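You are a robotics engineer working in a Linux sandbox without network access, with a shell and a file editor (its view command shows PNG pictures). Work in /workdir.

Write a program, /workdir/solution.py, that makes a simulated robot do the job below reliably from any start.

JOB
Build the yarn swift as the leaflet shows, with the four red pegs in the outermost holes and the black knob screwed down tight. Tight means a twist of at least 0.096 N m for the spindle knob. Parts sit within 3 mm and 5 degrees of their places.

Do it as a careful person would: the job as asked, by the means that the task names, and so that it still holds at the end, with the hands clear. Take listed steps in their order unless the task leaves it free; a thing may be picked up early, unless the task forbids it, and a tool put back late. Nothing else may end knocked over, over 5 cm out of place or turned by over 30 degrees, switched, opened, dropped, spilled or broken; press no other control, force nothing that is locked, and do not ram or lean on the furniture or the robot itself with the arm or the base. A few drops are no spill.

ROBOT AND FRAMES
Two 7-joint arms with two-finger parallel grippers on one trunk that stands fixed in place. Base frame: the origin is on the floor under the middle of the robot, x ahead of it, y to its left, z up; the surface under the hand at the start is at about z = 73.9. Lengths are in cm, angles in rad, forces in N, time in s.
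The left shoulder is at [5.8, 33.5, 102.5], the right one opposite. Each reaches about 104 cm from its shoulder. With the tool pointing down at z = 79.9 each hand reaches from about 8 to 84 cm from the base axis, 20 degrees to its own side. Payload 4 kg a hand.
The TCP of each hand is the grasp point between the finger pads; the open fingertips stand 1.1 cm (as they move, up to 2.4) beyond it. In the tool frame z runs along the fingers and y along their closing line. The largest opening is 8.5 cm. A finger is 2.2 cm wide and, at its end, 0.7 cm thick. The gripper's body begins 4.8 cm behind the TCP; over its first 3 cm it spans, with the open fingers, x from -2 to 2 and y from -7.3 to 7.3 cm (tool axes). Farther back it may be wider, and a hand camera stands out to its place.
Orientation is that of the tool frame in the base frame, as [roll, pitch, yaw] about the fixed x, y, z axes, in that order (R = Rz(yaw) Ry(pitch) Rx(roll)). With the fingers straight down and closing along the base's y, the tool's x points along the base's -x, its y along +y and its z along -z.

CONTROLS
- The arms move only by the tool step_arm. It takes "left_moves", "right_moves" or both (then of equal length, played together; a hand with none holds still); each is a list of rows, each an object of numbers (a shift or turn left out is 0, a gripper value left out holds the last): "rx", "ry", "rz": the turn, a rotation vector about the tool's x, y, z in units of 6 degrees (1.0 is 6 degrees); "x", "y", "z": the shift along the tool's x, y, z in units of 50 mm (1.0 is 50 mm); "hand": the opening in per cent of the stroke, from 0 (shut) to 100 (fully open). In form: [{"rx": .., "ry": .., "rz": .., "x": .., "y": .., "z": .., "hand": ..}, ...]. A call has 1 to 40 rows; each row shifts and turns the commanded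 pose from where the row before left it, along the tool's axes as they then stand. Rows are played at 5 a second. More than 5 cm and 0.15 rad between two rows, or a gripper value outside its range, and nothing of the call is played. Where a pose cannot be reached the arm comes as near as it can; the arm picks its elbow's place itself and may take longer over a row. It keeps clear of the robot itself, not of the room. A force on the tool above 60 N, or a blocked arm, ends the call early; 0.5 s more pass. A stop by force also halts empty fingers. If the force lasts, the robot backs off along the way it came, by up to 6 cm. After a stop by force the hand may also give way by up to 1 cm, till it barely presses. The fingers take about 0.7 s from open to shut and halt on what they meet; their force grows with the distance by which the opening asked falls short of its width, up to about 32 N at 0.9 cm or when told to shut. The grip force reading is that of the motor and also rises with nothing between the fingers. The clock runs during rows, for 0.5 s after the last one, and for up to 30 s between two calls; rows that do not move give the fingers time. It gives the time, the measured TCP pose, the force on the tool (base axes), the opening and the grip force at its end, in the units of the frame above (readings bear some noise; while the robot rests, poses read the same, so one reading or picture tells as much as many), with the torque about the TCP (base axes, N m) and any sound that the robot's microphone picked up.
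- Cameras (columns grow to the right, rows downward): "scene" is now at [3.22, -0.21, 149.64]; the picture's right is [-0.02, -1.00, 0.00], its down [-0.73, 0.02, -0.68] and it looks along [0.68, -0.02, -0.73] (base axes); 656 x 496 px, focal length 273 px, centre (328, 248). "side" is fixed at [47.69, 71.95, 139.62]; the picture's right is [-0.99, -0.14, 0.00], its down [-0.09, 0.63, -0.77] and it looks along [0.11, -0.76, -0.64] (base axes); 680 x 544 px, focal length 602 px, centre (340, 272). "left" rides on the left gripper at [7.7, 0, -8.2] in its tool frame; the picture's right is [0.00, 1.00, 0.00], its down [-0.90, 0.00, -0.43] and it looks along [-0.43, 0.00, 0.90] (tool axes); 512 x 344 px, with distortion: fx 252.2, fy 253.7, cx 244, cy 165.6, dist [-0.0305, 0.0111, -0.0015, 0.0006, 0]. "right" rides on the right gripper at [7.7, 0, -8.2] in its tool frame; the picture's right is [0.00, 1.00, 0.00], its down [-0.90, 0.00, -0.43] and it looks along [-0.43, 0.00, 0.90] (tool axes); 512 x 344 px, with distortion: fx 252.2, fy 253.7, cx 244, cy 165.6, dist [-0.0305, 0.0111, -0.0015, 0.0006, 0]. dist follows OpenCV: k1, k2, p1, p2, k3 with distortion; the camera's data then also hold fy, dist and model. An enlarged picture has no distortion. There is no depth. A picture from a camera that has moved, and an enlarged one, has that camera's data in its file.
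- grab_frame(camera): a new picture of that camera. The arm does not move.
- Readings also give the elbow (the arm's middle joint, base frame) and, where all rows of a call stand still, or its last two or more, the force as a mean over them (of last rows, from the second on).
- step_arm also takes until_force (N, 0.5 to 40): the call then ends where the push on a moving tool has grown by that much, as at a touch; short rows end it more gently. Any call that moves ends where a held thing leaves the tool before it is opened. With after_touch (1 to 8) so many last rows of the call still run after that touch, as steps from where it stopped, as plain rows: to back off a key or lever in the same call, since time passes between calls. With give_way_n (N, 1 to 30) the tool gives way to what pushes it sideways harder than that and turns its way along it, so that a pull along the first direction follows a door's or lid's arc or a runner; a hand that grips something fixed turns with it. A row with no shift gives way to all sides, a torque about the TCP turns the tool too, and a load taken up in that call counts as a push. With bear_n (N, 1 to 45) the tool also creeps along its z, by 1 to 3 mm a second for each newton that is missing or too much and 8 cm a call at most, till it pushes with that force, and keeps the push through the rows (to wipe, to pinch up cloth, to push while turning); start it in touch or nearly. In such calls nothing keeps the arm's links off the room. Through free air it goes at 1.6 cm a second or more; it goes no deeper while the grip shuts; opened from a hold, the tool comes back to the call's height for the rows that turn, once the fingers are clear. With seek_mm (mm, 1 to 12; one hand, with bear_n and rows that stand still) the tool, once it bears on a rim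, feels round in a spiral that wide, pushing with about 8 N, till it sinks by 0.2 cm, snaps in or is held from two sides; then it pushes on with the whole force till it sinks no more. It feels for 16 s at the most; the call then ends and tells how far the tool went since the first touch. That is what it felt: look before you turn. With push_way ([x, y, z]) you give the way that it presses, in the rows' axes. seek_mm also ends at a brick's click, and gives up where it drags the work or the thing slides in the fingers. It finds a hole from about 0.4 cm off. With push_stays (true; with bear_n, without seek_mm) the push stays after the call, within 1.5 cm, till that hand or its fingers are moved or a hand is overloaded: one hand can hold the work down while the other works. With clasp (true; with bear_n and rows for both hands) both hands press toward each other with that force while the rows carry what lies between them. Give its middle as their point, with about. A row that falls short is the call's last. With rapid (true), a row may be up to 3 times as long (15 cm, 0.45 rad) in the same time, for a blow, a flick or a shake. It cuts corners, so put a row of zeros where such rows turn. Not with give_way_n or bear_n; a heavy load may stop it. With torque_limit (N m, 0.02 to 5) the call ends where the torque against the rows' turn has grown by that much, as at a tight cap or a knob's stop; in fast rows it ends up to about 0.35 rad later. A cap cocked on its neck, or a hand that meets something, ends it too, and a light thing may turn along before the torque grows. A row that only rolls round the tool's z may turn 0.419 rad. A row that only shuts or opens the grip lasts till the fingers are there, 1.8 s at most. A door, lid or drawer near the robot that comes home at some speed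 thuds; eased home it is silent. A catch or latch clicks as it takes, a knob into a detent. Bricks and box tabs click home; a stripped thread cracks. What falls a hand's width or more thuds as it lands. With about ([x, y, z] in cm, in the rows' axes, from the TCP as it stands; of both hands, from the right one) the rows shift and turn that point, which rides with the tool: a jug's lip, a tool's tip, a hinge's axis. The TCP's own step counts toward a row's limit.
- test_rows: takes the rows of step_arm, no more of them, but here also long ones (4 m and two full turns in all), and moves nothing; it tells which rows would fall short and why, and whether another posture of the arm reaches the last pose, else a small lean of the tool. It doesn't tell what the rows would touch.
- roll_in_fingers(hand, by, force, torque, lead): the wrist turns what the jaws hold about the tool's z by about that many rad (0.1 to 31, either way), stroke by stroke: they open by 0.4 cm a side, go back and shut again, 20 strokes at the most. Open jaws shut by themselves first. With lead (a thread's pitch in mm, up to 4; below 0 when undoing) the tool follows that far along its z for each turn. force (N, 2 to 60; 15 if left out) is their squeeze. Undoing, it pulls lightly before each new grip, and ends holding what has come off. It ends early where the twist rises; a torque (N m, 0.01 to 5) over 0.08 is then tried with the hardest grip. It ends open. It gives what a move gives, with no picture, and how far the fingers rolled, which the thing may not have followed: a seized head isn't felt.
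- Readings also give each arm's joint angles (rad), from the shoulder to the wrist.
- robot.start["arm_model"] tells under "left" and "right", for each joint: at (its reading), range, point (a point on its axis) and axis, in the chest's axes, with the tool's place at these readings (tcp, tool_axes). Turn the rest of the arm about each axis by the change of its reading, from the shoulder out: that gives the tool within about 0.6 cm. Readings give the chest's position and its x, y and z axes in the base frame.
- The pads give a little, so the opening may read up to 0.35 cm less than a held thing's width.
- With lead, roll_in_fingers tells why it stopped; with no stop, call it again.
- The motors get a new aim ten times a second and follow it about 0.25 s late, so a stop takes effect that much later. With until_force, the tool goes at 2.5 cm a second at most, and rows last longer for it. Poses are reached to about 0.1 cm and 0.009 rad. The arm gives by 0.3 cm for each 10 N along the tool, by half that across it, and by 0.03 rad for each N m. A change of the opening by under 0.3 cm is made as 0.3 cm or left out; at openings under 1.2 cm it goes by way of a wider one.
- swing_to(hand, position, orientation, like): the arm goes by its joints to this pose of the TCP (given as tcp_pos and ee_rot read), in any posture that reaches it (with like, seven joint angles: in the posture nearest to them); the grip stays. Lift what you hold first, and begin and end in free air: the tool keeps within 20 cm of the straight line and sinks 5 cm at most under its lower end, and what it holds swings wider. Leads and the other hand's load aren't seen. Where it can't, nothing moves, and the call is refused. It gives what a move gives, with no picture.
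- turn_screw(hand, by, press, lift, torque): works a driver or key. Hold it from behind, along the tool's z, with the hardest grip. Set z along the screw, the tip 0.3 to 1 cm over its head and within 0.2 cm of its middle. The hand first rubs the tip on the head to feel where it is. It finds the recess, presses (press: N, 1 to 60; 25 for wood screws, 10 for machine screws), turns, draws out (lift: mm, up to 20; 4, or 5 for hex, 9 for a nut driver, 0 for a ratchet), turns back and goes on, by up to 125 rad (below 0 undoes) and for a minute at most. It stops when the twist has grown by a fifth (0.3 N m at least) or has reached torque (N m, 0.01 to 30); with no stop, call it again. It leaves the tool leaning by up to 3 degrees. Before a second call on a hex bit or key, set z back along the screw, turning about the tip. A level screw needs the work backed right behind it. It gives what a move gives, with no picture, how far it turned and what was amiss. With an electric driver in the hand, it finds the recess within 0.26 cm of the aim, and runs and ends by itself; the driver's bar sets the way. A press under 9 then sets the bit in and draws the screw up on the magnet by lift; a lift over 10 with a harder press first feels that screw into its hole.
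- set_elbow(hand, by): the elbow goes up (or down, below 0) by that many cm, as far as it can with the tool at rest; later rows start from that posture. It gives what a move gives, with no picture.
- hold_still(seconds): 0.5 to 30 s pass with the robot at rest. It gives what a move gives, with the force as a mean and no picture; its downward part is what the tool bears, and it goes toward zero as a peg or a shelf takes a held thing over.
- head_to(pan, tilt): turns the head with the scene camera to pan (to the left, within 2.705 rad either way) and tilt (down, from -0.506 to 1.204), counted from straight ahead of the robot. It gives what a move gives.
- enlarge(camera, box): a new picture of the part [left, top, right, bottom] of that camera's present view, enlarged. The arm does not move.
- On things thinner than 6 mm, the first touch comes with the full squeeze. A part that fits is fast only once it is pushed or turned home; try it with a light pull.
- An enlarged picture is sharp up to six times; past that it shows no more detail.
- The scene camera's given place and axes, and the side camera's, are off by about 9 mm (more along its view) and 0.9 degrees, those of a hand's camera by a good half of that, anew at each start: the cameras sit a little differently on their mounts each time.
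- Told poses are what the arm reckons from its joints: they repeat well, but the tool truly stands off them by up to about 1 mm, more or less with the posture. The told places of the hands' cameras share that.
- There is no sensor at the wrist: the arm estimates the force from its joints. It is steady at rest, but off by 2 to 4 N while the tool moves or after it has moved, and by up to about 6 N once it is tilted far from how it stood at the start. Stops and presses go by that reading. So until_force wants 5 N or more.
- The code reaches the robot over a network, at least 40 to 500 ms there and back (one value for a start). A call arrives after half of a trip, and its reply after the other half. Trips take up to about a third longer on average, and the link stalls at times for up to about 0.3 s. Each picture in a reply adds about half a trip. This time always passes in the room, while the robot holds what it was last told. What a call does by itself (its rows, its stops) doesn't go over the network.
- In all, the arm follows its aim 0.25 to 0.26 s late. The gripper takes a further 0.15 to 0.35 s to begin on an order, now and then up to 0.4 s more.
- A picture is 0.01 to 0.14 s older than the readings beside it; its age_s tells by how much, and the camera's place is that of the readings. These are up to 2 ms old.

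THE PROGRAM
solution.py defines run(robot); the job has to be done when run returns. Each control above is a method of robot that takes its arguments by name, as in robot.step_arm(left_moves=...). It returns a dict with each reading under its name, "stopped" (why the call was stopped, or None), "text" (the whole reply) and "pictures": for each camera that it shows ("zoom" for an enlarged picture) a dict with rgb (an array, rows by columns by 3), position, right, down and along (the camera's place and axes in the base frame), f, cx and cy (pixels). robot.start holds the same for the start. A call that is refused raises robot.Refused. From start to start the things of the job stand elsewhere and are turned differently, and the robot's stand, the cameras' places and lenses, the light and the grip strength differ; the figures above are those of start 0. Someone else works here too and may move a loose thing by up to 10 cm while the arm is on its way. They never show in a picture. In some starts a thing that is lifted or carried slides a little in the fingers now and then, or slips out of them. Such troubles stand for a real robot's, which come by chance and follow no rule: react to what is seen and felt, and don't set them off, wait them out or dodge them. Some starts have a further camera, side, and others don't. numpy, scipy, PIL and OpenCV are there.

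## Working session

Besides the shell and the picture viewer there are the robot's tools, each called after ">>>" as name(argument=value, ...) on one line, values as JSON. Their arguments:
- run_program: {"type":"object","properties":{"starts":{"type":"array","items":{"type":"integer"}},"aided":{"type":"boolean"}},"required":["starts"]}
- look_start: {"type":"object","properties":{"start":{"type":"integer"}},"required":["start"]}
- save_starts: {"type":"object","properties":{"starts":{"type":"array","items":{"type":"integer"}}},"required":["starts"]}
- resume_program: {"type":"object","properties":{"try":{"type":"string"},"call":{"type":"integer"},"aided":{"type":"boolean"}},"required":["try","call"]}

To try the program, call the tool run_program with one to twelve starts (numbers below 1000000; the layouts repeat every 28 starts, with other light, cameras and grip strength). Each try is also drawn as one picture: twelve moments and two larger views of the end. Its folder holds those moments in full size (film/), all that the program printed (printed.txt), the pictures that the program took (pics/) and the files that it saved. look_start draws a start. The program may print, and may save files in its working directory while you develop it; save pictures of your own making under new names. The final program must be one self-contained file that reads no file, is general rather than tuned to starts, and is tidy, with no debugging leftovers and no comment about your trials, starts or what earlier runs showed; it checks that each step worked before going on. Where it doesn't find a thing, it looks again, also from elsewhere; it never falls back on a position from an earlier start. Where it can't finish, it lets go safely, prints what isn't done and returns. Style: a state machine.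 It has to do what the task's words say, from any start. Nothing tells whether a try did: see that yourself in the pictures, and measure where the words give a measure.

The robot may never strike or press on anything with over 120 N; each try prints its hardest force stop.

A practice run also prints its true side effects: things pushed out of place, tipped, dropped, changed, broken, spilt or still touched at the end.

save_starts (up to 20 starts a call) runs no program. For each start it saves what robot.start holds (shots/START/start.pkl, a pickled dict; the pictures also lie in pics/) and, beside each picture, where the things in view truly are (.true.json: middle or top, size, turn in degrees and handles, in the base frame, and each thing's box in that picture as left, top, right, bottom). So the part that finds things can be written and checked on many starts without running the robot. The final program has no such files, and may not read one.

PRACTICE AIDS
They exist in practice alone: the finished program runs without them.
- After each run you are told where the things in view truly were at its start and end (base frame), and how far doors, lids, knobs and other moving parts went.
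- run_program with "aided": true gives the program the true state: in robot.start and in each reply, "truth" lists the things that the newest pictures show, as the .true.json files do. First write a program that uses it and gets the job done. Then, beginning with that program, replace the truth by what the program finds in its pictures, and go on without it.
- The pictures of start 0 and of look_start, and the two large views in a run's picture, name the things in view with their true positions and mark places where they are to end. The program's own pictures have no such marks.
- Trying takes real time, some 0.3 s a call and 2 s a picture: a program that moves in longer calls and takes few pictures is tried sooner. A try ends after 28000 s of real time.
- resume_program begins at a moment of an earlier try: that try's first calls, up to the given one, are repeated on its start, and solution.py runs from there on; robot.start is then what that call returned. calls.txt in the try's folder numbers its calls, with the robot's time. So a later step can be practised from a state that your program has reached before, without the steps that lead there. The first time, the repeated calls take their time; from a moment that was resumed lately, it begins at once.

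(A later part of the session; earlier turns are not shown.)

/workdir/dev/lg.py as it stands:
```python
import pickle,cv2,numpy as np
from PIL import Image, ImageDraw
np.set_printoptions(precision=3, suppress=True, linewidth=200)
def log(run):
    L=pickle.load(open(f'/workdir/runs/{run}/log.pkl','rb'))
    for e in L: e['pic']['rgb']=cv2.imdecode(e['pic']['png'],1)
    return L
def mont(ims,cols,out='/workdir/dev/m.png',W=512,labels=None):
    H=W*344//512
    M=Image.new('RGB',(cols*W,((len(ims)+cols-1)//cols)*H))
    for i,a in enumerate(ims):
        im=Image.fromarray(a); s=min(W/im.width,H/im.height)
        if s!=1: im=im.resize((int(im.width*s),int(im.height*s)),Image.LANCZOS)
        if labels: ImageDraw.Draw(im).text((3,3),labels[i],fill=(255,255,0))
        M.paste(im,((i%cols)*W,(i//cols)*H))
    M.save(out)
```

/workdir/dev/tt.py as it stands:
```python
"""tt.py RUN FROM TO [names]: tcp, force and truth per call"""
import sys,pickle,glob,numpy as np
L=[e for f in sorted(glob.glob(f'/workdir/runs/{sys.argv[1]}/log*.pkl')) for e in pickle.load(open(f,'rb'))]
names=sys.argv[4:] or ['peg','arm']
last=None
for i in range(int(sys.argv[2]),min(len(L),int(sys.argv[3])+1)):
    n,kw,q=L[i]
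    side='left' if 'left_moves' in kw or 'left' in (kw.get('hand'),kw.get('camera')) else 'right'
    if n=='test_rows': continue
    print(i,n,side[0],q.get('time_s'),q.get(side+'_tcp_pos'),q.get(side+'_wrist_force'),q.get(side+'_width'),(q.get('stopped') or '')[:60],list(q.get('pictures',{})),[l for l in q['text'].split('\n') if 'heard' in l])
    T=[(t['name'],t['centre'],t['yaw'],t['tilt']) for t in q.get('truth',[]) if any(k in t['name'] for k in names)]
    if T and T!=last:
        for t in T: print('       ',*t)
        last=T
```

```bash
cd /workdir && python3 dev/tt.py 023_start0 622 642; grep -n "" runs/023_start0/trace.txt | sed -n '/\[571\] t=/,/\[660\]/p' | cut -c1-220 | head -70
```

```text
622 enlarge l None None None None  ['zoom'] []
        pale swift arm [61.4, 11.2, 79.2] -75.0 0
        dark swift arm [61.4, 11.3, 79.2] 15.0 0
        red swift peg [66.4, -7.2, 83.1] -96.0 0
        red swift peg [74.5, 32.5, 79.0] -96.0 0
        red swift peg [56.3, 29.7, 83.1] -95.0 0
        red swift peg [79.7, 16.3, 83.5] -116.0 1
623 enlarge r None None None None  ['zoom'] []
624 step_arm l 901.7 [79.55, 16.36, 83.75] [-2.9, -0.7, -0.3] 1.64  [] []
        pale swift arm [61.4, 11.2, 79.2] -75.0 0
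        dark swift arm [61.4, 11.3, 79.2] 15.0 0
        red swift peg [66.4, -7.2, 83.1] -96.0 0
        red swift peg [74.5, 32.5, 79.0] -96.0 0
        red swift peg [56.3, 29.7, 83.1] -95.0 0
        red swift peg [79.7, 16.3, 83.3] -116.0 1
625 enlarge l None None None None  ['zoom'] []
626 enlarge r None None None None  ['zoom'] []
627 step_arm l 903.7 [79.55, 16.34, 83.63] [-3.8, -0.1, -0.1] 1.64  [] []
        pale swift arm [61.4, 11.2, 79.2] -75.0 0
        dark swift arm [61.4, 11.3, 79.2] 15.0 0
        red swift peg [66.4, -7.2, 83.1] -96.0 0
        red swift peg [74.5, 32.5, 79.0] -96.0 0
        red swift peg [56.3, 29.7, 83.1] -95.0 0
        red swift peg [79.7, 16.3, 83.2] -116.0 1
628 enlarge l None None None None  ['zoom'] []
629 enlarge r None None None None  ['zoom'] []
630 step_arm l 905.7 [79.56, 16.34, 83.53] [-3.8, -0.3, 0.3] 1.64  [] []
        pale swift arm [61.4, 11.2, 79.2] -75.0 0
        dark swift arm [61.4, 11.3, 79.2] 15.0 0
        red swift peg [66.4, -7.2, 83.1] -96.0 0
        red swift peg [74.5, 32.5, 79.0] -96.0 0
        red swift peg [56.3, 29.7, 83.1] -95.0 0
        red swift peg [79.7, 16.3, 83.1] -116.0 1
631 enlarge l None None None None  ['zoom'] []
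632 enlarge r None None None None  ['zoom'] []
633 step_arm l 907.5 [79.57, 16.34, 83.54] [-3.9, -0.3, 0.4] 2.73  [] ['heard: thud']
        pale swift arm [61.4, 11.2, 79.2] -76.0 0
        dark swift arm [61.4, 11.2, 79.2] 14.0 1
        red swift peg [70.8, -5.6, 75.5] -69.0 89
        red swift peg [74.5, 32.5, 79.0] -96.0 0
        red swift peg [55.0, 57.9, 74.8] -141.0 90
        red swift peg [80.1, 15.8, 82.6] -101.0 1
634 step_arm l 909.4 [79.65, 16.31, 92.18] [-4.0, -0.7, -0.6] 2.73  [] ['heard: thud, thud']
        pale swift arm [61.4, 11.2, 79.2] -76.0 0
        dark swift arm [61.4, 11.2, 79.2] 14.0 0
        red swift peg [70.8, -5.7, 75.4] -69.0 90
        red swift peg [74.5, 32.5, 79.0] -96.0 0
        red swift peg [52.9, 50.8, 0.8] 172.0 90
        red swift peg [80.0, 15.7, 83.0] -100.0 0
636 enlarge r None None None None  ['zoom'] []
637 enlarge r None None None None  ['zoom'] []
638 enlarge r None None None None  ['zoom'] []
639 step_arm l 912.1 [79.61, 16.33, 93.47] [-2.2, -0.3, 0.4] 2.73  [] []
640 step_arm l 916.7 [30.15, 55.18, 105.07] [-2.7, 0.1, -1.0] 2.73  [] []
641 step_arm r 918.3 [73.98, -15.72, 93.49] [0.3, 0.8, -0.4] 8.53  [] []
642 step_arm r 922.8 [29.95, -54.94, 105.07] [1.3, -0.3, -1.7] 8.53  [] []
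255:[571] t=855.5 LINE_UP peg 3 left
256:   placing [79.74 16.4  83.63] h13 l-15
257:   [581] #235 __init__ r dark q0.88 moved [ 0.05 -0.09  0.  ] err [-0.01  0.02 -0.02] tilt 0.2/0 dyaw 0.2
258:   watcher 45 cm, -10 deg
259:   [584] #236 measure l peg q0.88 moved [ 0.03 -0.08  0.04] err [-0.09  0.03 -0.08] tilt 0.5/0
260:   [584] #237 measure l dark q0.95 moved [-0.08 -0.04 -0.05] err [-0.09 -0.02 -0.07] tilt 0.2/0 dyaw 0.4
261:   [587] #239 way [ 0.08  0.1  -1.22] tcpz 86.00 pressed -0.02 tip [-0.8  0.1] q[0.94 0.97]
262:   [590] #241 way [-0.03 -0.06 -0.32] tcpz 85.10 pressed -0.01 tip [-0.1  0.1] q[0.96 0.89]
263:   [593] #243 way [-0.02  0.04 -0.35] tcpz 85.11 pressed -0.02 tip [0.3 0.7] q[0.97 0.84]
264:   [596] #245 way [ 0.   -0.01 -0.34] tcpz 85.10 pressed -0.02 tip [0.9 0.2] q[0.97 0.87]
265:[596] t=881.6 INSERT peg 3 left
266:   [599] #247 way [ 0.01  0.01 -0.23] tcpz 84.99 pressed -0.02 tip [0.8 0.2] q[0.97 0.86]
267:   [602] #249 way [ 0.01  0.02 -0.12] tcpz 84.89 pressed -0.02 tip [0.8 0.2] q[0.97 0.96]
268:   [605] #251 way [ 0.01  0.02 -0.01] tcpz 84.78 pressed -0.02 tip [0.9 0.2] q[0.98 0.96]
269:   [608] #253 way [0.01 0.04 0.1 ] tcpz 84.67 pressed -0.02 tip [0.8 0.2] q[0.97 0.96]
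270:   [611] #255 way [0.01 0.02 0.19] tcpz 84.58 pressed -0.02 tip [0.9 0.3] q[0.97 0.95]
271:   [614] #257 way [0.01 0.   0.29] tcpz 84.48 pressed -0.02 tip [0.9 0.2] q[0.97 0.98]
272:   [617] #259 way [0.01 0.01 0.4 ] tcpz 84.39 pressed -0.02 tip [0.8 0.3] q[0.97 0.96]
273:[617] t=895.6 SEAT peg 3 left
274:   [620] #261 way [0.02 0.01 0.59] tcpz 84.20 pressed -0.02 tip [1.  0.3] q[0.97 0.96]
275:   [623] #263 way [0.03 0.02 0.79] tcpz 83.98 pressed -0.02 tip [1.2 0.3] q[0.97 0.98]
276:   [626] #265 way [0.04 0.03 1.  ] tcpz 83.77 pressed -0.02 tip [1.  0.3] q[0.98 0.99]
277:   [629] #267 way [0.04 0.02 1.1 ] tcpz 83.67 pressed -0.02 tip [0.9 0.3] q[0.98 0.99]
278:   [632] #269 way [0.05 0.03 1.19] tcpz 83.55 pressed -0.01 tip [1.1 0.3] q[0.97 0.98]
279:   [633] step_arm t=907.5  ['heard: thud'] [79.57, 16.34, 83.54] [-3.9, -0.3, 0.4] 2.73
280:[633] t=907.5 VERIFY peg 3 left
281:   [634] step_arm t=909.4  ['heard: thud, thud'] [79.65, 16.31, 92.18] [-4.0, -0.7, -0.6] 2.73
282:   [637] #270 __init__ r dark q0.84 moved [ 0.11 -0.09  0.  ] err [ 0.05  0.12 -0.03] tilt 0.6/0 dyaw -0.3
283:   watcher 45 cm, -11 deg
284:   [638] #271 height_of r peg q0.96 moved [0.05 0.   0.08] err [ 0.11  0.13 -0.01] tilt 0.4/0
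285:   => height over seat 0.08
286:[638] t=909.4 SURVEY peg 3 left
287:   [645] #273 find_cross s pale q1.00 moved [ 0.04 -0.14  0.09] err [-0.03  0.07  0.06] tilt 0.2/0 dyaw -0.2
288:   [646] #274 confirm s peg q0.19 moved [-0.8   0.4  -0.86] err [-5.71 -1.05  6.83] tilt 0.0/90
289:   [647] #275 confirm s peg q0.26 moved [-0.22 -0.46 -0.41] err [-17.95  -3.     3.68] tilt 0.0/0
290:   [649] #277 confirm s peg q0.86 moved [ 0.01  0.   -0.01] err [ 0.68  0.29 -0.57] tilt 0.0/0
291:   [655] #287 identify l peg q0.98 moved [-0.73 -0.35  0.13] err [-0.08  0.1   0.1 ] tilt 91.7/90
292:   [656] #288 identify l peg q0.95 moved [ 0.6  -0.63  0.  ] err [-0.02  0.04 -0.12] tilt 0.0/0
293:[656] t=932.0 CHOOSE peg 3 left
294:[656] t=932.0 FETCH peg 2 left
295:   grasp left [74.39 32.5  79.38] h21 l-15
296:   [661] #289 sight l peg q0.91 moved [-0.19 -0.09 -0.11] err [-0.21 -0.05 -0.23] tilt 0.0/0
297:[663] t=947.0 LINE_UP peg 2 left
298:   placing [56.79 29.94 83.69] h24 l-15
299:   [673] #290 __init__ r pale q0.95 moved [ 0.14 -0.22  0.04] err [ 0.07 -0.01  0.01] tilt 0.4/0 dyaw -0.1
300:   watcher 38 cm, 0 deg
301:   [676] #291 measure l peg q0.90 moved [0.05 0.04 0.17] err [-0.16  0.   -0.08] tilt 0.6/0
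302:   [676] #292 measure l pale q0.94 moved [-0.15  0.06 -0.04] err [-0.07  0.06 -0.03] tilt 0.4/0 dyaw -0.1
303:   [679] #294 way [ 0.03  0.01 -1.31] tcpz 85.99 pressed 0.01 tip [-0.6  0. ] q[0.97 0.88]
304:   [682] #296 way [ 0.03 -0.03 -0.37] tcpz 85.00 pressed 0.01 tip [-0.1 -0.1] q[0.98 0.75]
305:   [685] #298 follow r peg q0.70 moved [0.03 0.01 0.02] err [-0.1  -0.01  0.13] tilt 0.7/1
306:   [685] #298 way [ 0.01  0.   -0.37] tcpz 84.99 pressed -0.00 tip [-0.4  0.5] q[0.98 0.7 ]
307:[685] t=973.4 INSERT peg 2 left
308:   [688] #300 follow r peg q0.72 moved [ 0.02  0.01 -0.01] err [-0.08  0.02  0.12] tilt 1.2/1
309:   [688] #300 way [ 0.    0.03 -0.26] tcpz 84.89 pressed -0.00 tip [-1.   0.6] q[0.98 0.72]
310:   [691] #302 way [-0.   -0.   -0.09] tcpz 84.81 pressed -0.00 tip [-0.8  0.6] q[0.98 0.84]
311:   [694] #304 way [0.   0.02 0.02] tcpz 84.68 pressed -0.00 tip [-0.7  0.5] q[0.97 0.89]
312:   [697] #306 way [0.   0.02 0.12] tcpz 84.63 pressed -0.00 tip [-0.7  0.6] q[0.97 0.84]
313:   [700] #308 way [-0.01  0.02  0.22] tcpz 84.49 pressed -0.00 tip [-0.9  0.6] q[0.97 0.82]
314:   [703] #310 way [-0.01  0.02  0.32] tcpz 84.39 pressed -0.00 tip [-0.9  0.6] q[0.98 0.88]
315:[703] t=985.4 SEAT peg 2 left
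316:   [706] #312 way [ 0.02 -0.    0.53] tcpz 84.17 pressed 0.00 tip [-0.8  0.6] q[0.97 0.91]
317:   [709] #314 way [0.03 0.02 0.68] tcpz 84.04 pressed 0.00 tip [-0.2  0.6] q[0.98 0.89]
318:   [712] #316 way [0.04 0.01 0.89] tcpz 83.82 pressed 0.00 tip [-0.4  0.6] q[0.97 0.9 ]
319:   [715] #318 follow r peg q0.00 moved [0. 0. 0.] err [-0.11 -0.    0.06] tilt 0.7/1
320:   [715] #318 way [0.01 0.01 1.09] tcpz 83.62 pressed 0.00 tip [-0.4  0.6] q[0.97 0.  ]
321:   [718] #320 follow r peg q0.00 moved [0. 0. 0.] err [-0.11  0.02  0.05] tilt 0.7/1
322:   [718] #320 way [0.01 0.03 1.2 ] tcpz 83.51 pressed 0.01 tip [-0.4  0.6] q[0.97 0.  ]
323:[719] t=997.1 VERIFY peg 2 left
324:   [724] #321 __init__ r pale q0.94 moved [ 0.13 -0.21  0.03] err [0.07 0.   0.  ] tilt 0.5/0 dyaw -0.1
```

```bash
cd /workdir && cat dev/h.py; ls runs/023_start0/pics | sed -n '1,5p;$p'; ls runs/023_start0/pics | wc -l; du -sh runs; df -h /workdir | tail -1
```

```text
import sys,glob,os,pickle,time,json; sys.path.insert(0,'/workdir/dev')
from lg import *
src=''.join(open(f).read() for f in sorted(glob.glob('/workdir/src/[a-y]_*.py')))
open('/workdir/dev/_all.py','w').write(src)
exec(compile(src,'/workdir/dev/_all.py','exec'))
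def tr(e,k): return [t for t in e['truth'] if k in t['name']]
def tscale(L):
    return [t for e in L for t in e['truth'] if 'arm' in t['name']][0]['size'][0]/42
def tpart(t,k,s):
    c=np.array(t['centre']); c[2]-=t['size'][2]/2
    return new_part(k,pose(c,turn(UP*t['yaw']*DEG)),s)
def draw(view,parts,hidden_by=(),g=0.8,k=1):
    im=(255*(np.clip(view.rgb,0,255)/255)**g).astype(np.uint8)
    if k!=1: im=cv2.resize(im,None,fx=k,fy=k)
    for p in parts:
        E=Edges(p,view,hidden_by)
        if not len(E.points): continue
        E.match(0.06); ok=E.found&(abs(E.errors(p))<2)
        for (u,v),o in zip((E.pixels+.5)*k-.5,ok): cv2.circle(im,(int(round(u*16)),int(round(v*16))),12,(0,255,0) if o else (255,0,255),-1,cv2.LINE_AA,4)
    return im
RUNS=sorted([r.split('/')[-1] for r in glob.glob('/workdir/runs/01[02]_*')], key=lambda s:int(s.split('start')[1]))
def shot_truth(s):
    T={}
    for f in glob.glob(f'/workdir/shots/{s}/pics/*.true.json'):
        for t in json.load(open(f))['things']: T[t['name'],tuple(t['centre'])]=t
    return dict(truth=list(T.values()))
import types
def fit_case(c):
    vs=[]
    for pic,name,err,fing in c['views']:
        vs.append(View({**pic,'rgb':cv2.imdecode(pic['png'],1)},types.SimpleNamespace(name=name,error=err,hidden_by=[Fingers(*a) for a in fing])))
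    return new_part(*c['part']),vs,[new_part(*h) for h in c['hid']]
def terr(r,c):
    ts=[t for t in c['truth'] if r.kind in t['name']]
    return min((r.middle-t['centre'] for t in ts),key=length) if ts else np.full(3,np.nan)
def cases(*runs): return [dict(c,run=r,id=i) for r in runs for i,c in enumerate(pickle.load(open(f'/workdir/dev/fits_{r}.pkl','rb')))]
000_left.json
000_left.png
000_right.json
000_right.png
000_scene.json
998_zoom.png
1202
3.1G	runs
/dev/vda        252G  4.7G   77G   6% /
```

```bash
cd /workdir && for s in 7 12 13 17; do echo "=== $s"; grep -n -E "^\[|heard|height over|^[a-zA-Z]" runs/023_start$s/trace.txt | sed -n '/FETCH peg/,$p' | cut -c1-170 | head -75; done; python3 -c "import mujoco" 
```

```text
=== 7
159:[353] t=651.9 FETCH peg 1 right
164:[366] t=677.2 LINE_UP peg 1 left
172:[386] t=707.6 INSERT peg 1 left
180:[407] t=725.2 SEAT peg 1 left
189:[426] t=742.7 VERIFY peg 1 left
193:   => height over seat 0.15
194:[431] t=744.7 SURVEY peg 1 left
197:[442] t=760.1 CHOOSE peg 1 left
198:[442] t=760.1 FETCH peg 2 left
203:[454] t=785.2 LINE_UP peg 2 left
212:[474] t=810.4 INSERT peg 2 left
221:[498] t=830.7 LINE_UP peg 2 left
231:[519] t=850.3 INSERT peg 2 left
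239:[540] t=867.7 SEAT peg 2 left
247:[556] t=882.6 VERIFY peg 2 left
251:   => height over seat -0.18
252:[561] t=884.6 SURVEY peg 2 left
254:[572] t=898.3 CHOOSE peg 2 left
255:[572] t=898.3 FETCH peg 3 left
260:[583] t=920.5 LINE_UP peg 3 left
263:line_up: the peg is not in the hand
264:[587] t=928.2 RECOVER peg 3 left
265:[589] t=932.1 SURVEY peg 3 left
268:[598] t=938.6 CHOOSE peg 3 left
269:[598] t=938.6 FETCH peg 3 left
274:[611] t=965.3 LINE_UP peg 3 left
282:[628] t=988.1 INSERT peg 3 left
291:[652] t=1008.5 SEAT peg 3 left
297:[665] t=1020.7 VERIFY peg 3 left
301:   => height over seat -0.44
302:[670] t=1022.7 SURVEY peg 3 left
310:[682] t=1037.2 CHOOSE peg 3 left
311:choose: there is no way to bring the peg 3 to its seat
312:[682] t=1037.2 RECOVER peg 3 left
313:[683] t=1045.8 SURVEY peg 3 left
316:[690] t=1045.8 CHOOSE peg 3 left
317:choose: there is no way to bring the peg 3 to its seat
318:[690] t=1045.8 RECOVER peg 3 left
319:[691] t=1052.6 SURVEY peg 3 left
322:[698] t=1052.6 CHOOSE peg 3 left
323:choose: there is no way to bring the peg 3 to its seat
324:[698] t=1052.6 RECOVER peg 3 left
325:[699] t=1059.4 SURVEY peg 3 left
328:[706] t=1059.4 CHOOSE peg 3 left
329:choose: there is no way to bring the peg 3 to its seat
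330:[706] t=1059.4 RECOVER peg 3 left
331:[707] t=1066.1 SURVEY peg 3 left
334:[714] t=1066.1 CHOOSE peg 3 left
335:choose: there is no way to bring the peg 3 to its seat
336:[714] t=1066.1 RECOVER peg 3 left
337:[715] t=1073.0 SURVEY peg 3 left
340:[722] t=1073.0 CHOOSE peg 3 left
341:choose: there is no way to bring the peg 3 to its seat
342:[722] t=1073.0 RECOVER peg 3 left
343:[723] t=1079.9 SURVEY peg 3 left
346:[730] t=1079.9 CHOOSE peg 3 left
347:choose: there is no way to bring the peg 3 to its seat
348:[730] t=1079.9 RECOVER peg 3 left
349:[731] t=1087.0 SURVEY peg 3 left
352:[738] t=1087.0 CHOOSE peg 3 left
353:choose: there is no way to bring the peg 3 to its seat
354:[738] t=1087.0 RECOVER peg 3 left
355:[739] t=1093.8 SURVEY peg 3 left
358:[746] t=1093.8 CHOOSE peg 3 left
359:choose: there is no way to bring the peg 3 to its seat
360:[746] t=1093.8 RECOVER peg 3 left
361:[747] t=1100.6 SURVEY peg 3 left
364:[754] t=1100.6 CHOOSE peg 3 left
365:choose: there is no way to bring the peg 3 to its seat
366:[754] t=1100.6 RECOVER peg 3 left
367:[755] t=1107.6 SURVEY peg 3 left
370:[762] t=1107.6 CHOOSE peg 3 left
371:choose: there is no way to bring the peg 3 to its seat
372:[762] t=1107.6 RECOVER peg 3 left
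373:[763] t=1114.3 SURVEY peg 3 left
=== 12
182:[415] t=837.0 FETCH peg 1 left
187:[426] t=863.5 LINE_UP peg 1 left
196:[448] t=898.8 INSERT peg 1 left
204:[469] t=922.3 SEAT peg 1 left
211:[485] t=942.0 VERIFY peg 1 left
215:   => height over seat -0.17
216:[490] t=944.2 SURVEY peg 1 left
220:[501] t=961.1 CHOOSE peg 1 left
221:[501] t=961.1 FETCH peg 2 left
226:[514] t=992.3 LINE_UP peg 2 left
237:[541] t=1031.8 INSERT peg 2 left
245:[562] t=1055.6 SEAT peg 2 left
251:[578] t=1075.4 VERIFY peg 2 left
255:   => height over seat inf
256:verify: the peg 2 is not seated
257:[583] t=1077.6 RECOVER peg 2 left
258:[586] t=1090.8 SURVEY peg 2 left
266:[597] t=1096.0 CHOOSE peg 2 left
267:[597] t=1096.0 FETCH peg 2 left
270:[605] t=1123.9 LINE_UP peg 2 left
280:[628] t=1158.6 INSERT peg 2 left
289:[652] t=1185.6 LINE_UP peg 2 left
298:[671] t=1209.3 INSERT peg 2 left
306:[692] t=1232.9 SEAT peg 2 left
313:[708] t=1252.6 VERIFY peg 2 left
317:   => height over seat 0.00
318:[713] t=1254.9 SURVEY peg 2 left
321:[724] t=1270.2 CHOOSE peg 2 left
322:[724] t=1270.2 FETCH peg 1 left
327:[737] t=1301.6 LINE_UP peg 1 left
337:[761] t=1338.2 INSERT peg 1 left
345:[782] t=1361.9 SEAT peg 1 left
351:[798] t=1381.7 VERIFY peg 1 left
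355:   => height over seat 0.08
356:[803] t=1383.9 SURVEY peg 1 left
358:[814] t=1400.5 CHOOSE peg 1 left
359:[814] t=1400.5 FETCH peg 3 left spot [64.64 16.93 75.96] axis [-0.6 -0.8  0. ]
362:[821] t=1422.3 SET_DOWN peg 3 left spot [64.64 16.93 75.96] axis [-0.6 -0.8  0. ]
365:[832] t=1446.6 SURVEY peg 3 left spot [64.64 16.93 75.96] axis [-0.6 -0.8  0. ]
368:[841] t=1456.5 CHOOSE peg 3 left spot [64.64 16.93 75.96] axis [-0.6 -0.8  0. ]
369:[841] t=1456.5 FETCH peg 3 left
372:[849] t=1481.1 LINE_UP peg 3 left
382:[874] t=1523.1 INSERT peg 3 left
390:[895] t=1547.1 SEAT peg 3 left
398:[917] t=1573.8 VERIFY peg 3 left
402:   => height over seat 0.07
403:[923] t=1577.6 SURVEY peg 3 left
405:[934] t=1593.6 CHOOSE peg 3 left
406:[934] t=1593.6 FETCH peg 4 left spot [64.48 -2.64 75.96] axis [-0.15  0.99  0.  ]
409:[941] t=1622.4 SET_DOWN peg 4 right spot [64.48 -2.64 75.96] axis [-0.15  0.99  0.  ]
412:set_down: the peg is not in the hand
413:[944] t=1629.1 RECOVER peg 4 right spot [64.48 -2.64 75.96] axis [-0.15  0.99  0.  ]
414:[946] t=1633.4 SURVEY peg 4 right spot [64.48 -2.64 75.96] axis [-0.15  0.99  0.  ]
417:[955] t=1641.0 CHOOSE peg 4 right spot [64.48 -2.64 75.96] axis [-0.15  0.99  0.  ]
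418:[955] t=1641.0 FETCH peg 4 right spot [64.48 -2.64 75.96] axis [-0.15  0.99  0.  ]
421:[963] t=1669.9 SET_DOWN peg 4 right spot [64.48 -2.64 75.96] axis [-0.15  0.99  0.  ]
424:[972] t=1684.1 SURVEY peg 4 right spot [64.48 -2.64 75.96] axis [-0.15  0.99  0.  ]
426:[981] t=1693.2 CHOOSE peg 4 right spot [64.48 -2.64 75.96] axis [-0.15  0.99  0.  ]
427:[981] t=1693.2 FETCH peg 4 right
429:fetch: no hand can take the peg 4 where it is to go
430:[982] t=1693.2 RECOVER peg 4 right
431:[983] t=1703.5 SURVEY peg 4 right
433:[990] t=1703.5 CHOOSE peg 4 right
434:[990] t=1703.5 FETCH peg 4 right
436:fetch: no hand can take the peg 4 where it is to go
437:[991] t=1703.5 RECOVER peg 4 right
438:[992] t=1713.5 SURVEY peg 4 right
440:[999] t=1713.5 CHOOSE peg 4 right
441:[999] t=1713.5 FETCH peg 4 right
443:fetch: no hand can take the peg 4 where it is to go
444:[1000] t=1713.5 RECOVER peg 4 right
445:[1001] t=1723.6 SURVEY peg 4 right
447:[1008] t=1723.6 CHOOSE peg 4 right
448:[1008] t=1723.6 FETCH peg 4 right
450:fetch: no hand can take the peg 4 where it is to go
=== 13
164:[415] t=611.0 FETCH peg 1 left
169:[428] t=630.0 LINE_UP peg 1 left
177:[447] t=653.6 INSERT peg 1 left
186:[468] t=665.1 SEAT peg 1 left
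194:[484] t=674.8 VERIFY peg 1 left
198:   => height over seat 0.08
199:[489] t=676.5 SURVEY peg 1 left
201:[500] t=688.9 CHOOSE peg 1 left
202:[500] t=688.9 FETCH peg 2 left
207:[512] t=707.9 LINE_UP peg 2 left
216:[533] t=730.2 INSERT peg 2 left
224:[554] t=741.7 SEAT peg 2 left
231:[573] t=753.1 VERIFY peg 2 left
235:   => height over seat -0.11
236:[578] t=754.8 SURVEY peg 2 left
238:[589] t=766.4 CHOOSE peg 2 left
239:[589] t=766.4 FETCH peg 3 left
244:[602] t=785.7 LINE_UP peg 3 left
252:[621] t=807.4 INSERT peg 3 left
260:[642] t=818.9 SEAT peg 3 left
271:[667] t=833.7 VERIFY peg 3 left
275:   => height over seat 0.05
276:[672] t=835.5 SURVEY peg 3 left
278:[683] t=847.5 CHOOSE peg 3 left
279:[683] t=847.5 FETCH peg 4 left
284:[696] t=867.2 LINE_UP peg 4 left
293:[717] t=890.4 INSERT peg 4 left
301:[738] t=901.9 SEAT peg 4 left
314:[775] t=923.0 VERIFY peg 4 left
318:   => height over seat 0.04
319:[780] t=924.8 SURVEY peg 4 left
321:[791] t=935.9 CHOOSE peg 4 left
322:The yarn swift is built.
=== 17
164:[382] t=639.7 FETCH peg 1 left
167:[390] t=656.6 LINE_UP peg 1 left
175:[408] t=681.5 INSERT peg 1 left
183:[429] t=695.9 SEAT peg 1 left
190:[448] t=710.3 VERIFY peg 1 left
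194:   => height over seat 0.06
195:[453] t=712.2 SURVEY peg 1 left
199:[464] t=726.5 CHOOSE peg 1 left
200:[464] t=726.5 FETCH peg 2 left
205:[477] t=748.9 LINE_UP peg 2 left
214:[498] t=773.5 INSERT peg 2 left
222:[519] t=788.1 SEAT peg 2 left
233:[538] t=802.1 VERIFY peg 2 left
237:   => height over seat -0.02
238:[543] t=803.9 SURVEY peg 2 left
242:[554] t=816.9 CHOOSE peg 2 left
243:[554] t=816.9 FETCH peg 3 left
248:[567] t=838.3 LINE_UP peg 3 left
265:[598] t=870.9 INSERT peg 3 left
276:[619] t=885.2 SEAT peg 3 left
286:[635] t=897.1 VERIFY peg 3 left
290:   => height over seat 0.03
291:[640] t=899.0 SURVEY peg 3 left
295:[651] t=912.3 CHOOSE peg 3 left
296:[651] t=912.3 FETCH peg 4 left
301:[663] t=932.7 LINE_UP peg 4 left
310:[684] t=957.8 INSERT peg 4 left
318:[705] t=972.3 SEAT peg 4 left
341:[745] t=1000.7 VERIFY peg 4 left
345:   => height over seat 0.07
346:[751] t=1004.0 SURVEY peg 4 left
348:[762] t=1016.7 CHOOSE peg 4 left
349:The yarn swift is built.
```

```bash
cd /workdir && sed -n 226,266p runs/023_start12/trace.txt | cut -c1-170; python3 dev/tt.py 023_start12 572 580; sed -n 274,311p runs/023_start7/trace.txt | cut -c1-170; python3 dev/tt.py 023_start7 659 667
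```

```text
[514] t=992.3 LINE_UP peg 2 left
   placing [57.74 41.18 84.25] h11 l-15
   [523] #209 __init__ r pale q0.96 moved [ 0.05  0.01 -0.07] err [ 0.09  0.12 -0.07] tilt 0.2/0 dyaw 0.4
   watcher 38 cm, -10 deg
   [526] #210 measure l peg q0.85 moved [ 0.01 -0.05 -0.  ] err [-0.09 -0.01 -0.12] tilt 0.3/0
   [526] #211 measure l pale q1.00 moved [-0.04 -0.07 -0.02] err [ 0.05  0.05 -0.09] tilt 0.3/0 dyaw 0.5
   [529] #213 way [ 0.06 -0.05 -1.27] tcpz 86.66 pressed -0.01 tip [ 0.1 -0.1] q[0.96 0.94]
   [532] #215 way [-0.04  0.07 -0.31] tcpz 85.71 pressed -0.01 tip [-0.4  0.1] q[0.97 0.99]
   [535] #217 way [-0.07 -0.02 -0.31] tcpz 85.71 pressed -0.00 tip [-0.4  0. ] q[0.98 0.96]
   [538] #219 way [ 0.05  0.02 -0.32] tcpz 85.67 pressed -0.00 tip [-0.4  0.1] q[0.99 0.98]
   [541] #221 way [ 0.   -0.01 -0.34] tcpz 85.72 pressed -0.00 tip [-1.1 -0.2] q[0.97 0.99]
[541] t=1031.8 INSERT peg 2 left
   [544] #223 way [ 0.01 -0.02 -0.24] tcpz 85.63 pressed 0.00 tip [-1.  -0.3] q[0.98 0.94]
   [547] #225 way [ 0.01 -0.04 -0.14] tcpz 85.50 pressed 0.01 tip [-1.1 -0.3] q[0.97 0.97]
   [550] #227 way [ 0.01  0.   -0.03] tcpz 85.41 pressed 0.00 tip [-1.  -0.2] q[0.98 1.  ]
   [553] #229 way [ 0.01 -0.02  0.07] tcpz 85.32 pressed 0.00 tip [-1.1 -0.3] q[0.98 1.  ]
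   [556] #231 way [ 0.02 -0.03  0.16] tcpz 85.21 pressed 0.00 tip [-1.  -0.3] q[0.98 1.  ]
   [559] #233 way [ 0.   -0.04  0.27] tcpz 85.10 pressed -0.00 tip [-1.1 -0.3] q[0.99 0.99]
   [562] #235 way [ 0.   -0.03  0.37] tcpz 85.01 pressed 0.01 tip [-1.  -0.2] q[0.98 1.  ]
[562] t=1055.6 SEAT peg 2 left
   [565] #237 way [ 0.01 -0.05  0.57] tcpz 84.79 pressed -0.00 tip [-0.8 -0.2] q[0.98 1.  ]
   [568] #239 way [ 0.01 -0.04  0.78] tcpz 84.58 pressed 0.00 tip [-0.9 -0.2] q[0.97 1.  ]
   [571] #241 way [-0.01 -0.03  0.88] tcpz 84.48 pressed 0.01 tip [-1.  -0.2] q[0.97 1.  ]
   [574] #243 way [-0.01 -0.04  1.1 ] tcpz 84.29 pressed 0.01 tip [-0.8 -0.2] q[0.96 0.98]
   [577] #245 way [-0.01 -0.04  1.21] tcpz 84.17 pressed 0.02 tip [-0.9 -0.2] q[0.98 0.99]
[578] t=1075.4 VERIFY peg 2 left
   [582] #246 __init__ r pale q0.97 moved [ 0.08 -0.03 -0.08] err [ 0.12  0.07 -0.08] tilt 0.2/0 dyaw -0.2
   watcher 38 cm, -12 deg
   [583] #247 height_of r peg q0.21 moved [ 0.12  0.02 -0.05] err [ 0.4  -9.33  7.66] tilt 1.1/90
   => height over seat inf
verify: the peg 2 is not seated
[583] t=1077.6 RECOVER peg 2 left
[586] t=1090.8 SURVEY peg 2 left
   [591] #249 find_cross s pale q0.98 moved [ 0.03 -0.12 -0.01] err [ 0.06 -0.02 -0.01] tilt 0.3/0 dyaw -0.1
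   [592] #250 confirm s peg q0.19 moved [-0.48 -0.52 -0.65] err [-2.48 12.21  7.07] tilt 0.0/90
   [593] #251 confirm s peg q0.39 moved [0.84 0.24 0.15] err [ 0.09 -9.69  7.87] tilt 0.9/90
   [595] #253 confirm s peg q0.86 moved [ 0.02  0.01 -0.02] err [ 0.9   0.6  -0.87] tilt 0.0/0
   [596] #255 identify s peg q0.92 moved [-0.62 -0.36 -0.24] err [ 0.21  0.07 -0.28] tilt 89.8/90
   [597] #258 identify s peg q0.89 moved [-0.45 -0.95 -0.13] err [ 0.09  0.17 -0.17] tilt 89.6/90
   [597] #259 identify s peg q0.88 moved [-0.41 -0.92 -0.17] err [-0.22 -0.11  0.24] tilt 90.1/90
[597] t=1096.0 CHOOSE peg 2 left
572 step_arm l 1068.9 [57.78, 41.16, 84.29] [1.4, -1.0, -0.9] 1.63  [] []
        pale swift arm [68.0, 24.9, 79.8] -58.0 0
        dark swift arm [68.0, 24.9, 79.8] 32.0 0
        red swift peg [78.3, 8.7, 83.7] -82.0 0
        red swift peg [75.1, 50.1, 79.6] -82.0 0
        red swift peg [57.9, 41.2, 83.9] -81.0 1
        red swift peg [76.0, 44.4, 79.6] -82.0 0
573 enlarge l None None None None  ['zoom'] []
574 enlarge r None None None None  ['zoom'] []
575 step_arm l 1072.1 [57.78, 41.16, 84.18] [1.2, -0.8, -1.6] 1.63  [] []
        pale swift arm [68.0, 24.9, 79.8] -58.0 0
        dark swift arm [68.0, 24.9, 79.8] 32.0 0
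        red swift peg [78.3, 8.7, 83.7] -82.0 0
        red swift peg [75.1, 50.1, 79.6] -82.0 0
        red swift peg [57.9, 41.2, 83.8] -81.0 1
        red swift peg [76.0, 44.4, 79.6] -82.0 0
576 enlarge l None None None None  ['zoom'] []
577 enlarge r None None None None  ['zoom'] []
578 step_arm l 1075.4 [57.79, 41.16, 84.18] [1.2, -0.8, -1.5] 2.69  [] []
        pale swift arm [68.0, 24.9, 79.8] -62.0 1
        dark swift arm [68.1, 24.9, 79.8] 26.0 1
        red swift peg [83.8, -2.0, 80.3] 128.0 164
        red swift peg [75.1, 50.1, 79.6] -82.0 0
        red swift peg [63.1, 45.5, 78.4] 83.0 128
        red swift peg [76.0, 44.4, 79.6] -82.0 0
579 step_arm l 1077.6 [57.76, 41.17, 92.74] [0.4, -2.5, -3.2] 2.69  [] []
        pale swift arm [68.0, 24.9, 79.8] -61.0 0
        dark swift arm [68.0, 24.9, 79.8] 27.0 0
        red swift peg [79.3, -4.5, 76.0] 106.0 90
        red swift peg [75.1, 50.1, 79.6] -82.0 0
        red swift peg [58.6, 51.1, 76.0] 128.0 90
        red swift peg [76.0, 44.4, 79.6] -82.0 0
[611] t=965.3 LINE_UP peg 3 left
   placing [80.35  8.   83.97] h19 l-21
   [619] #263 __init__ r dark q0.96 moved [-0.14 -0.09 -0.03] err [-0.04 -0.07  0.13] tilt 0.2/0 dyaw 0.1
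   watcher 45 cm, -20 deg
   [622] #264 measure l peg q0.90 moved [-0.02  0.01  0.07] err [-0.08 -0.07  0.1 ] tilt 0.4/0
   [622] #265 measure l dark q0.95 moved [ 0.03  0.05 -0.04] err [-0.01 -0.02  0.09] tilt 0.2/0 dyaw -0.3
   [625] #267 way [ 0.07  0.   -1.31] tcpz 86.34 pressed -0.01 tip [-0.1 -0.2] q[0.99 0.99]
   [628] #269 way [-0.01  0.01 -0.33] tcpz 85.32 pressed 0.00 tip [-0.3 -0.3] q[0.99 0.92]
[628] t=988.1 INSERT peg 3 left
   [631] #271 way [-0.01  0.01 -0.22] tcpz 85.23 pressed -0.00 tip [-0.2 -0.3] q[0.99 0.82]
   [634] #273 way [-0.02  0.02 -0.12] tcpz 85.10 pressed -0.00 tip [-0.4 -0.3] q[0.99 0.92]
   [637] #275 way [-0.02  0.01 -0.02] tcpz 85.00 pressed -0.00 tip [-0.5 -0.2] q[0.97 0.94]
   [640] #277 way [-0.02  0.02  0.09] tcpz 84.89 pressed 0.00 tip [-0.5 -0.2] q[0.99 0.96]
   [643] #279 way [-0.03 -0.01  0.19] tcpz 84.80 pressed 0.00 tip [-0.6 -0.2] q[0.98 0.96]
   [646] #281 way [-0.05 -0.02  0.3 ] tcpz 84.81 pressed 0.00 tip [-0.7 -0.2] q[0.99 0.93]
   [649] #283 way [-0.02  0.02  0.3 ] tcpz 84.67 pressed 0.00 tip [-0.7 -0.2] q[0.98 0.93]
   [652] #285 way [-0.02  0.02  0.4 ] tcpz 84.59 pressed 0.00 tip [-0.5 -0.2] q[0.98 0.91]
[652] t=1008.5 SEAT peg 3 left
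   [655] #287 way [-0.    0.01  0.65] tcpz 84.36 pressed 0.01 tip [ 0.  -0.2] q[0.98 0.86]
   [658] #289 way [ 0.   -0.03  0.84] tcpz 84.15 pressed 0.00 tip [ 0.1 -0.2] q[0.98 0.82]
   [661] #291 way [0.02 0.   1.08] tcpz 83.91 pressed 0.01 tip [ 0.1 -0.2] q[0.98 0.9 ]
   [664] #293 follow r peg q0.00 moved [0. 0. 0.] err [0.03 0.03 0.14] tilt 0.2/0
   [664] #293 way [0.01 0.02 1.17] tcpz 83.82 pressed 0.01 tip [ 0.1 -0.2] q[0.98 0.  ]
[665] t=1020.7 VERIFY peg 3 left
   [669] #294 __init__ r dark q0.94 moved [-0.14 -0.03  0.05] err [-0.03 -0.01  0.11] tilt 3.7/4 dyaw 0.0
   watcher 46 cm, -19 deg
   [670] #295 height_of r peg q0.98 moved [ 0.    0.01 -0.44] err [-0.08 -0.03 -0.21] tilt 3.9/4
   => height over seat -0.44
[670] t=1022.7 SURVEY peg 3 left
   [677] #297 find_cross s pale q0.99 moved [-0.08  0.04 -0.01] err [0.03 0.07 0.15] tilt 0.6/0 dyaw -0.3
   [680] #300 confirm s peg q0.47 moved [-0.44  0.17 -0.65] err [-0.51 -0.04  0.76] tilt 0.0/4
   [682] #302 identify s peg q0.66 moved [0.54 0.06 0.23] err [ 4.29  0.51 -3.11] tilt 0.0/4
   [682] #304 identify s peg q0.71 moved [1.14 0.07 0.55] err [ 8.85  0.96 -6.25] tilt 87.3/4
   [682] #305 identify s peg q0.77 moved [1.08 0.06 0.49] err [ 7.58  0.81 -5.25] tilt 86.9/4
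   [682] #306 identify s peg q0.65 moved [-0.14 -0.14 -0.12] err [ 0.6  -0.04 -0.84] tilt 94.0/4
   [682] #308 identify s peg q0.60 moved [1.22 0.09 0.49] err [ 7.72  0.84 -5.26] tilt 94.3/4
[682] t=1037.2 CHOOSE peg 3 left
choose: there is no way to bring the peg 3 to its seat
659 step_arm l 1016.0 [80.22, 8.0, 83.94] [0.6, 0.1, 0.7] 1.6  [] []
        pale swift arm [64.7, -2.2, 79.6] -57.0 0
        dark swift arm [64.7, -2.2, 79.6] -147.0 0
        red swift peg [74.9, -17.9, 83.5] -99.0 0
        red swift peg [80.5, 8.0, 83.6] -100.0 0
        red swift peg [54.4, 13.6, 83.5] -100.0 0
        red swift peg [68.8, 14.0, 75.9] 100.0 90
660 enlarge l None None None None  ['zoom'] []
661 enlarge r None None None None  ['zoom'] []
662 step_arm l 1018.5 [80.21, 7.98, 83.82] [-0.1, 0.6, 0.2] 1.6  [] []
        pale swift arm [64.7, -2.2, 79.6] -57.0 0
        dark swift arm [64.7, -2.2, 79.6] -147.0 0
        red swift peg [74.9, -17.9, 83.5] -99.0 0
        red swift peg [80.5, 8.0, 83.5] -100.0 0
        red swift peg [54.4, 13.6, 83.5] -100.0 0
        red swift peg [68.8, 14.0, 75.9] 100.0 90
663 enlarge l None None None None  ['zoom'] []
664 enlarge r None None None None  ['zoom'] []
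665 step_arm l 1020.7 [80.22, 7.98, 83.84] [0.0, 0.5, 0.3] 2.68  [] []
        pale swift arm [64.7, -2.2, 79.6] -57.0 0
        dark swift arm [64.7, -2.2, 79.7] -147.0 3
        red swift peg [74.9, -17.9, 83.5] -99.0 0
        red swift peg [80.7, 8.1, 82.4] -100.0 3
        red swift peg [54.4, 13.7, 83.5] -100.0 0
        red swift peg [68.8, 14.0, 75.9] 100.0 90
666 step_arm l 1022.7 [80.16, 7.92, 92.64] [-0.1, -0.9, 1.3] 2.68  [] []
        pale swift arm [64.7, -2.2, 79.6] -57.0 0
        dark swift arm [64.7, -2.2, 79.7] -147.0 4
        red swift peg [74.9, -17.9, 83.5] -99.0 0
        red swift peg [80.7, 8.2, 82.2] -100.0 4
        red swift peg [54.4, 13.7, 83.5] -100.0 0
        red swift peg [68.8, 14.0, 75.9] 100.0 90
```

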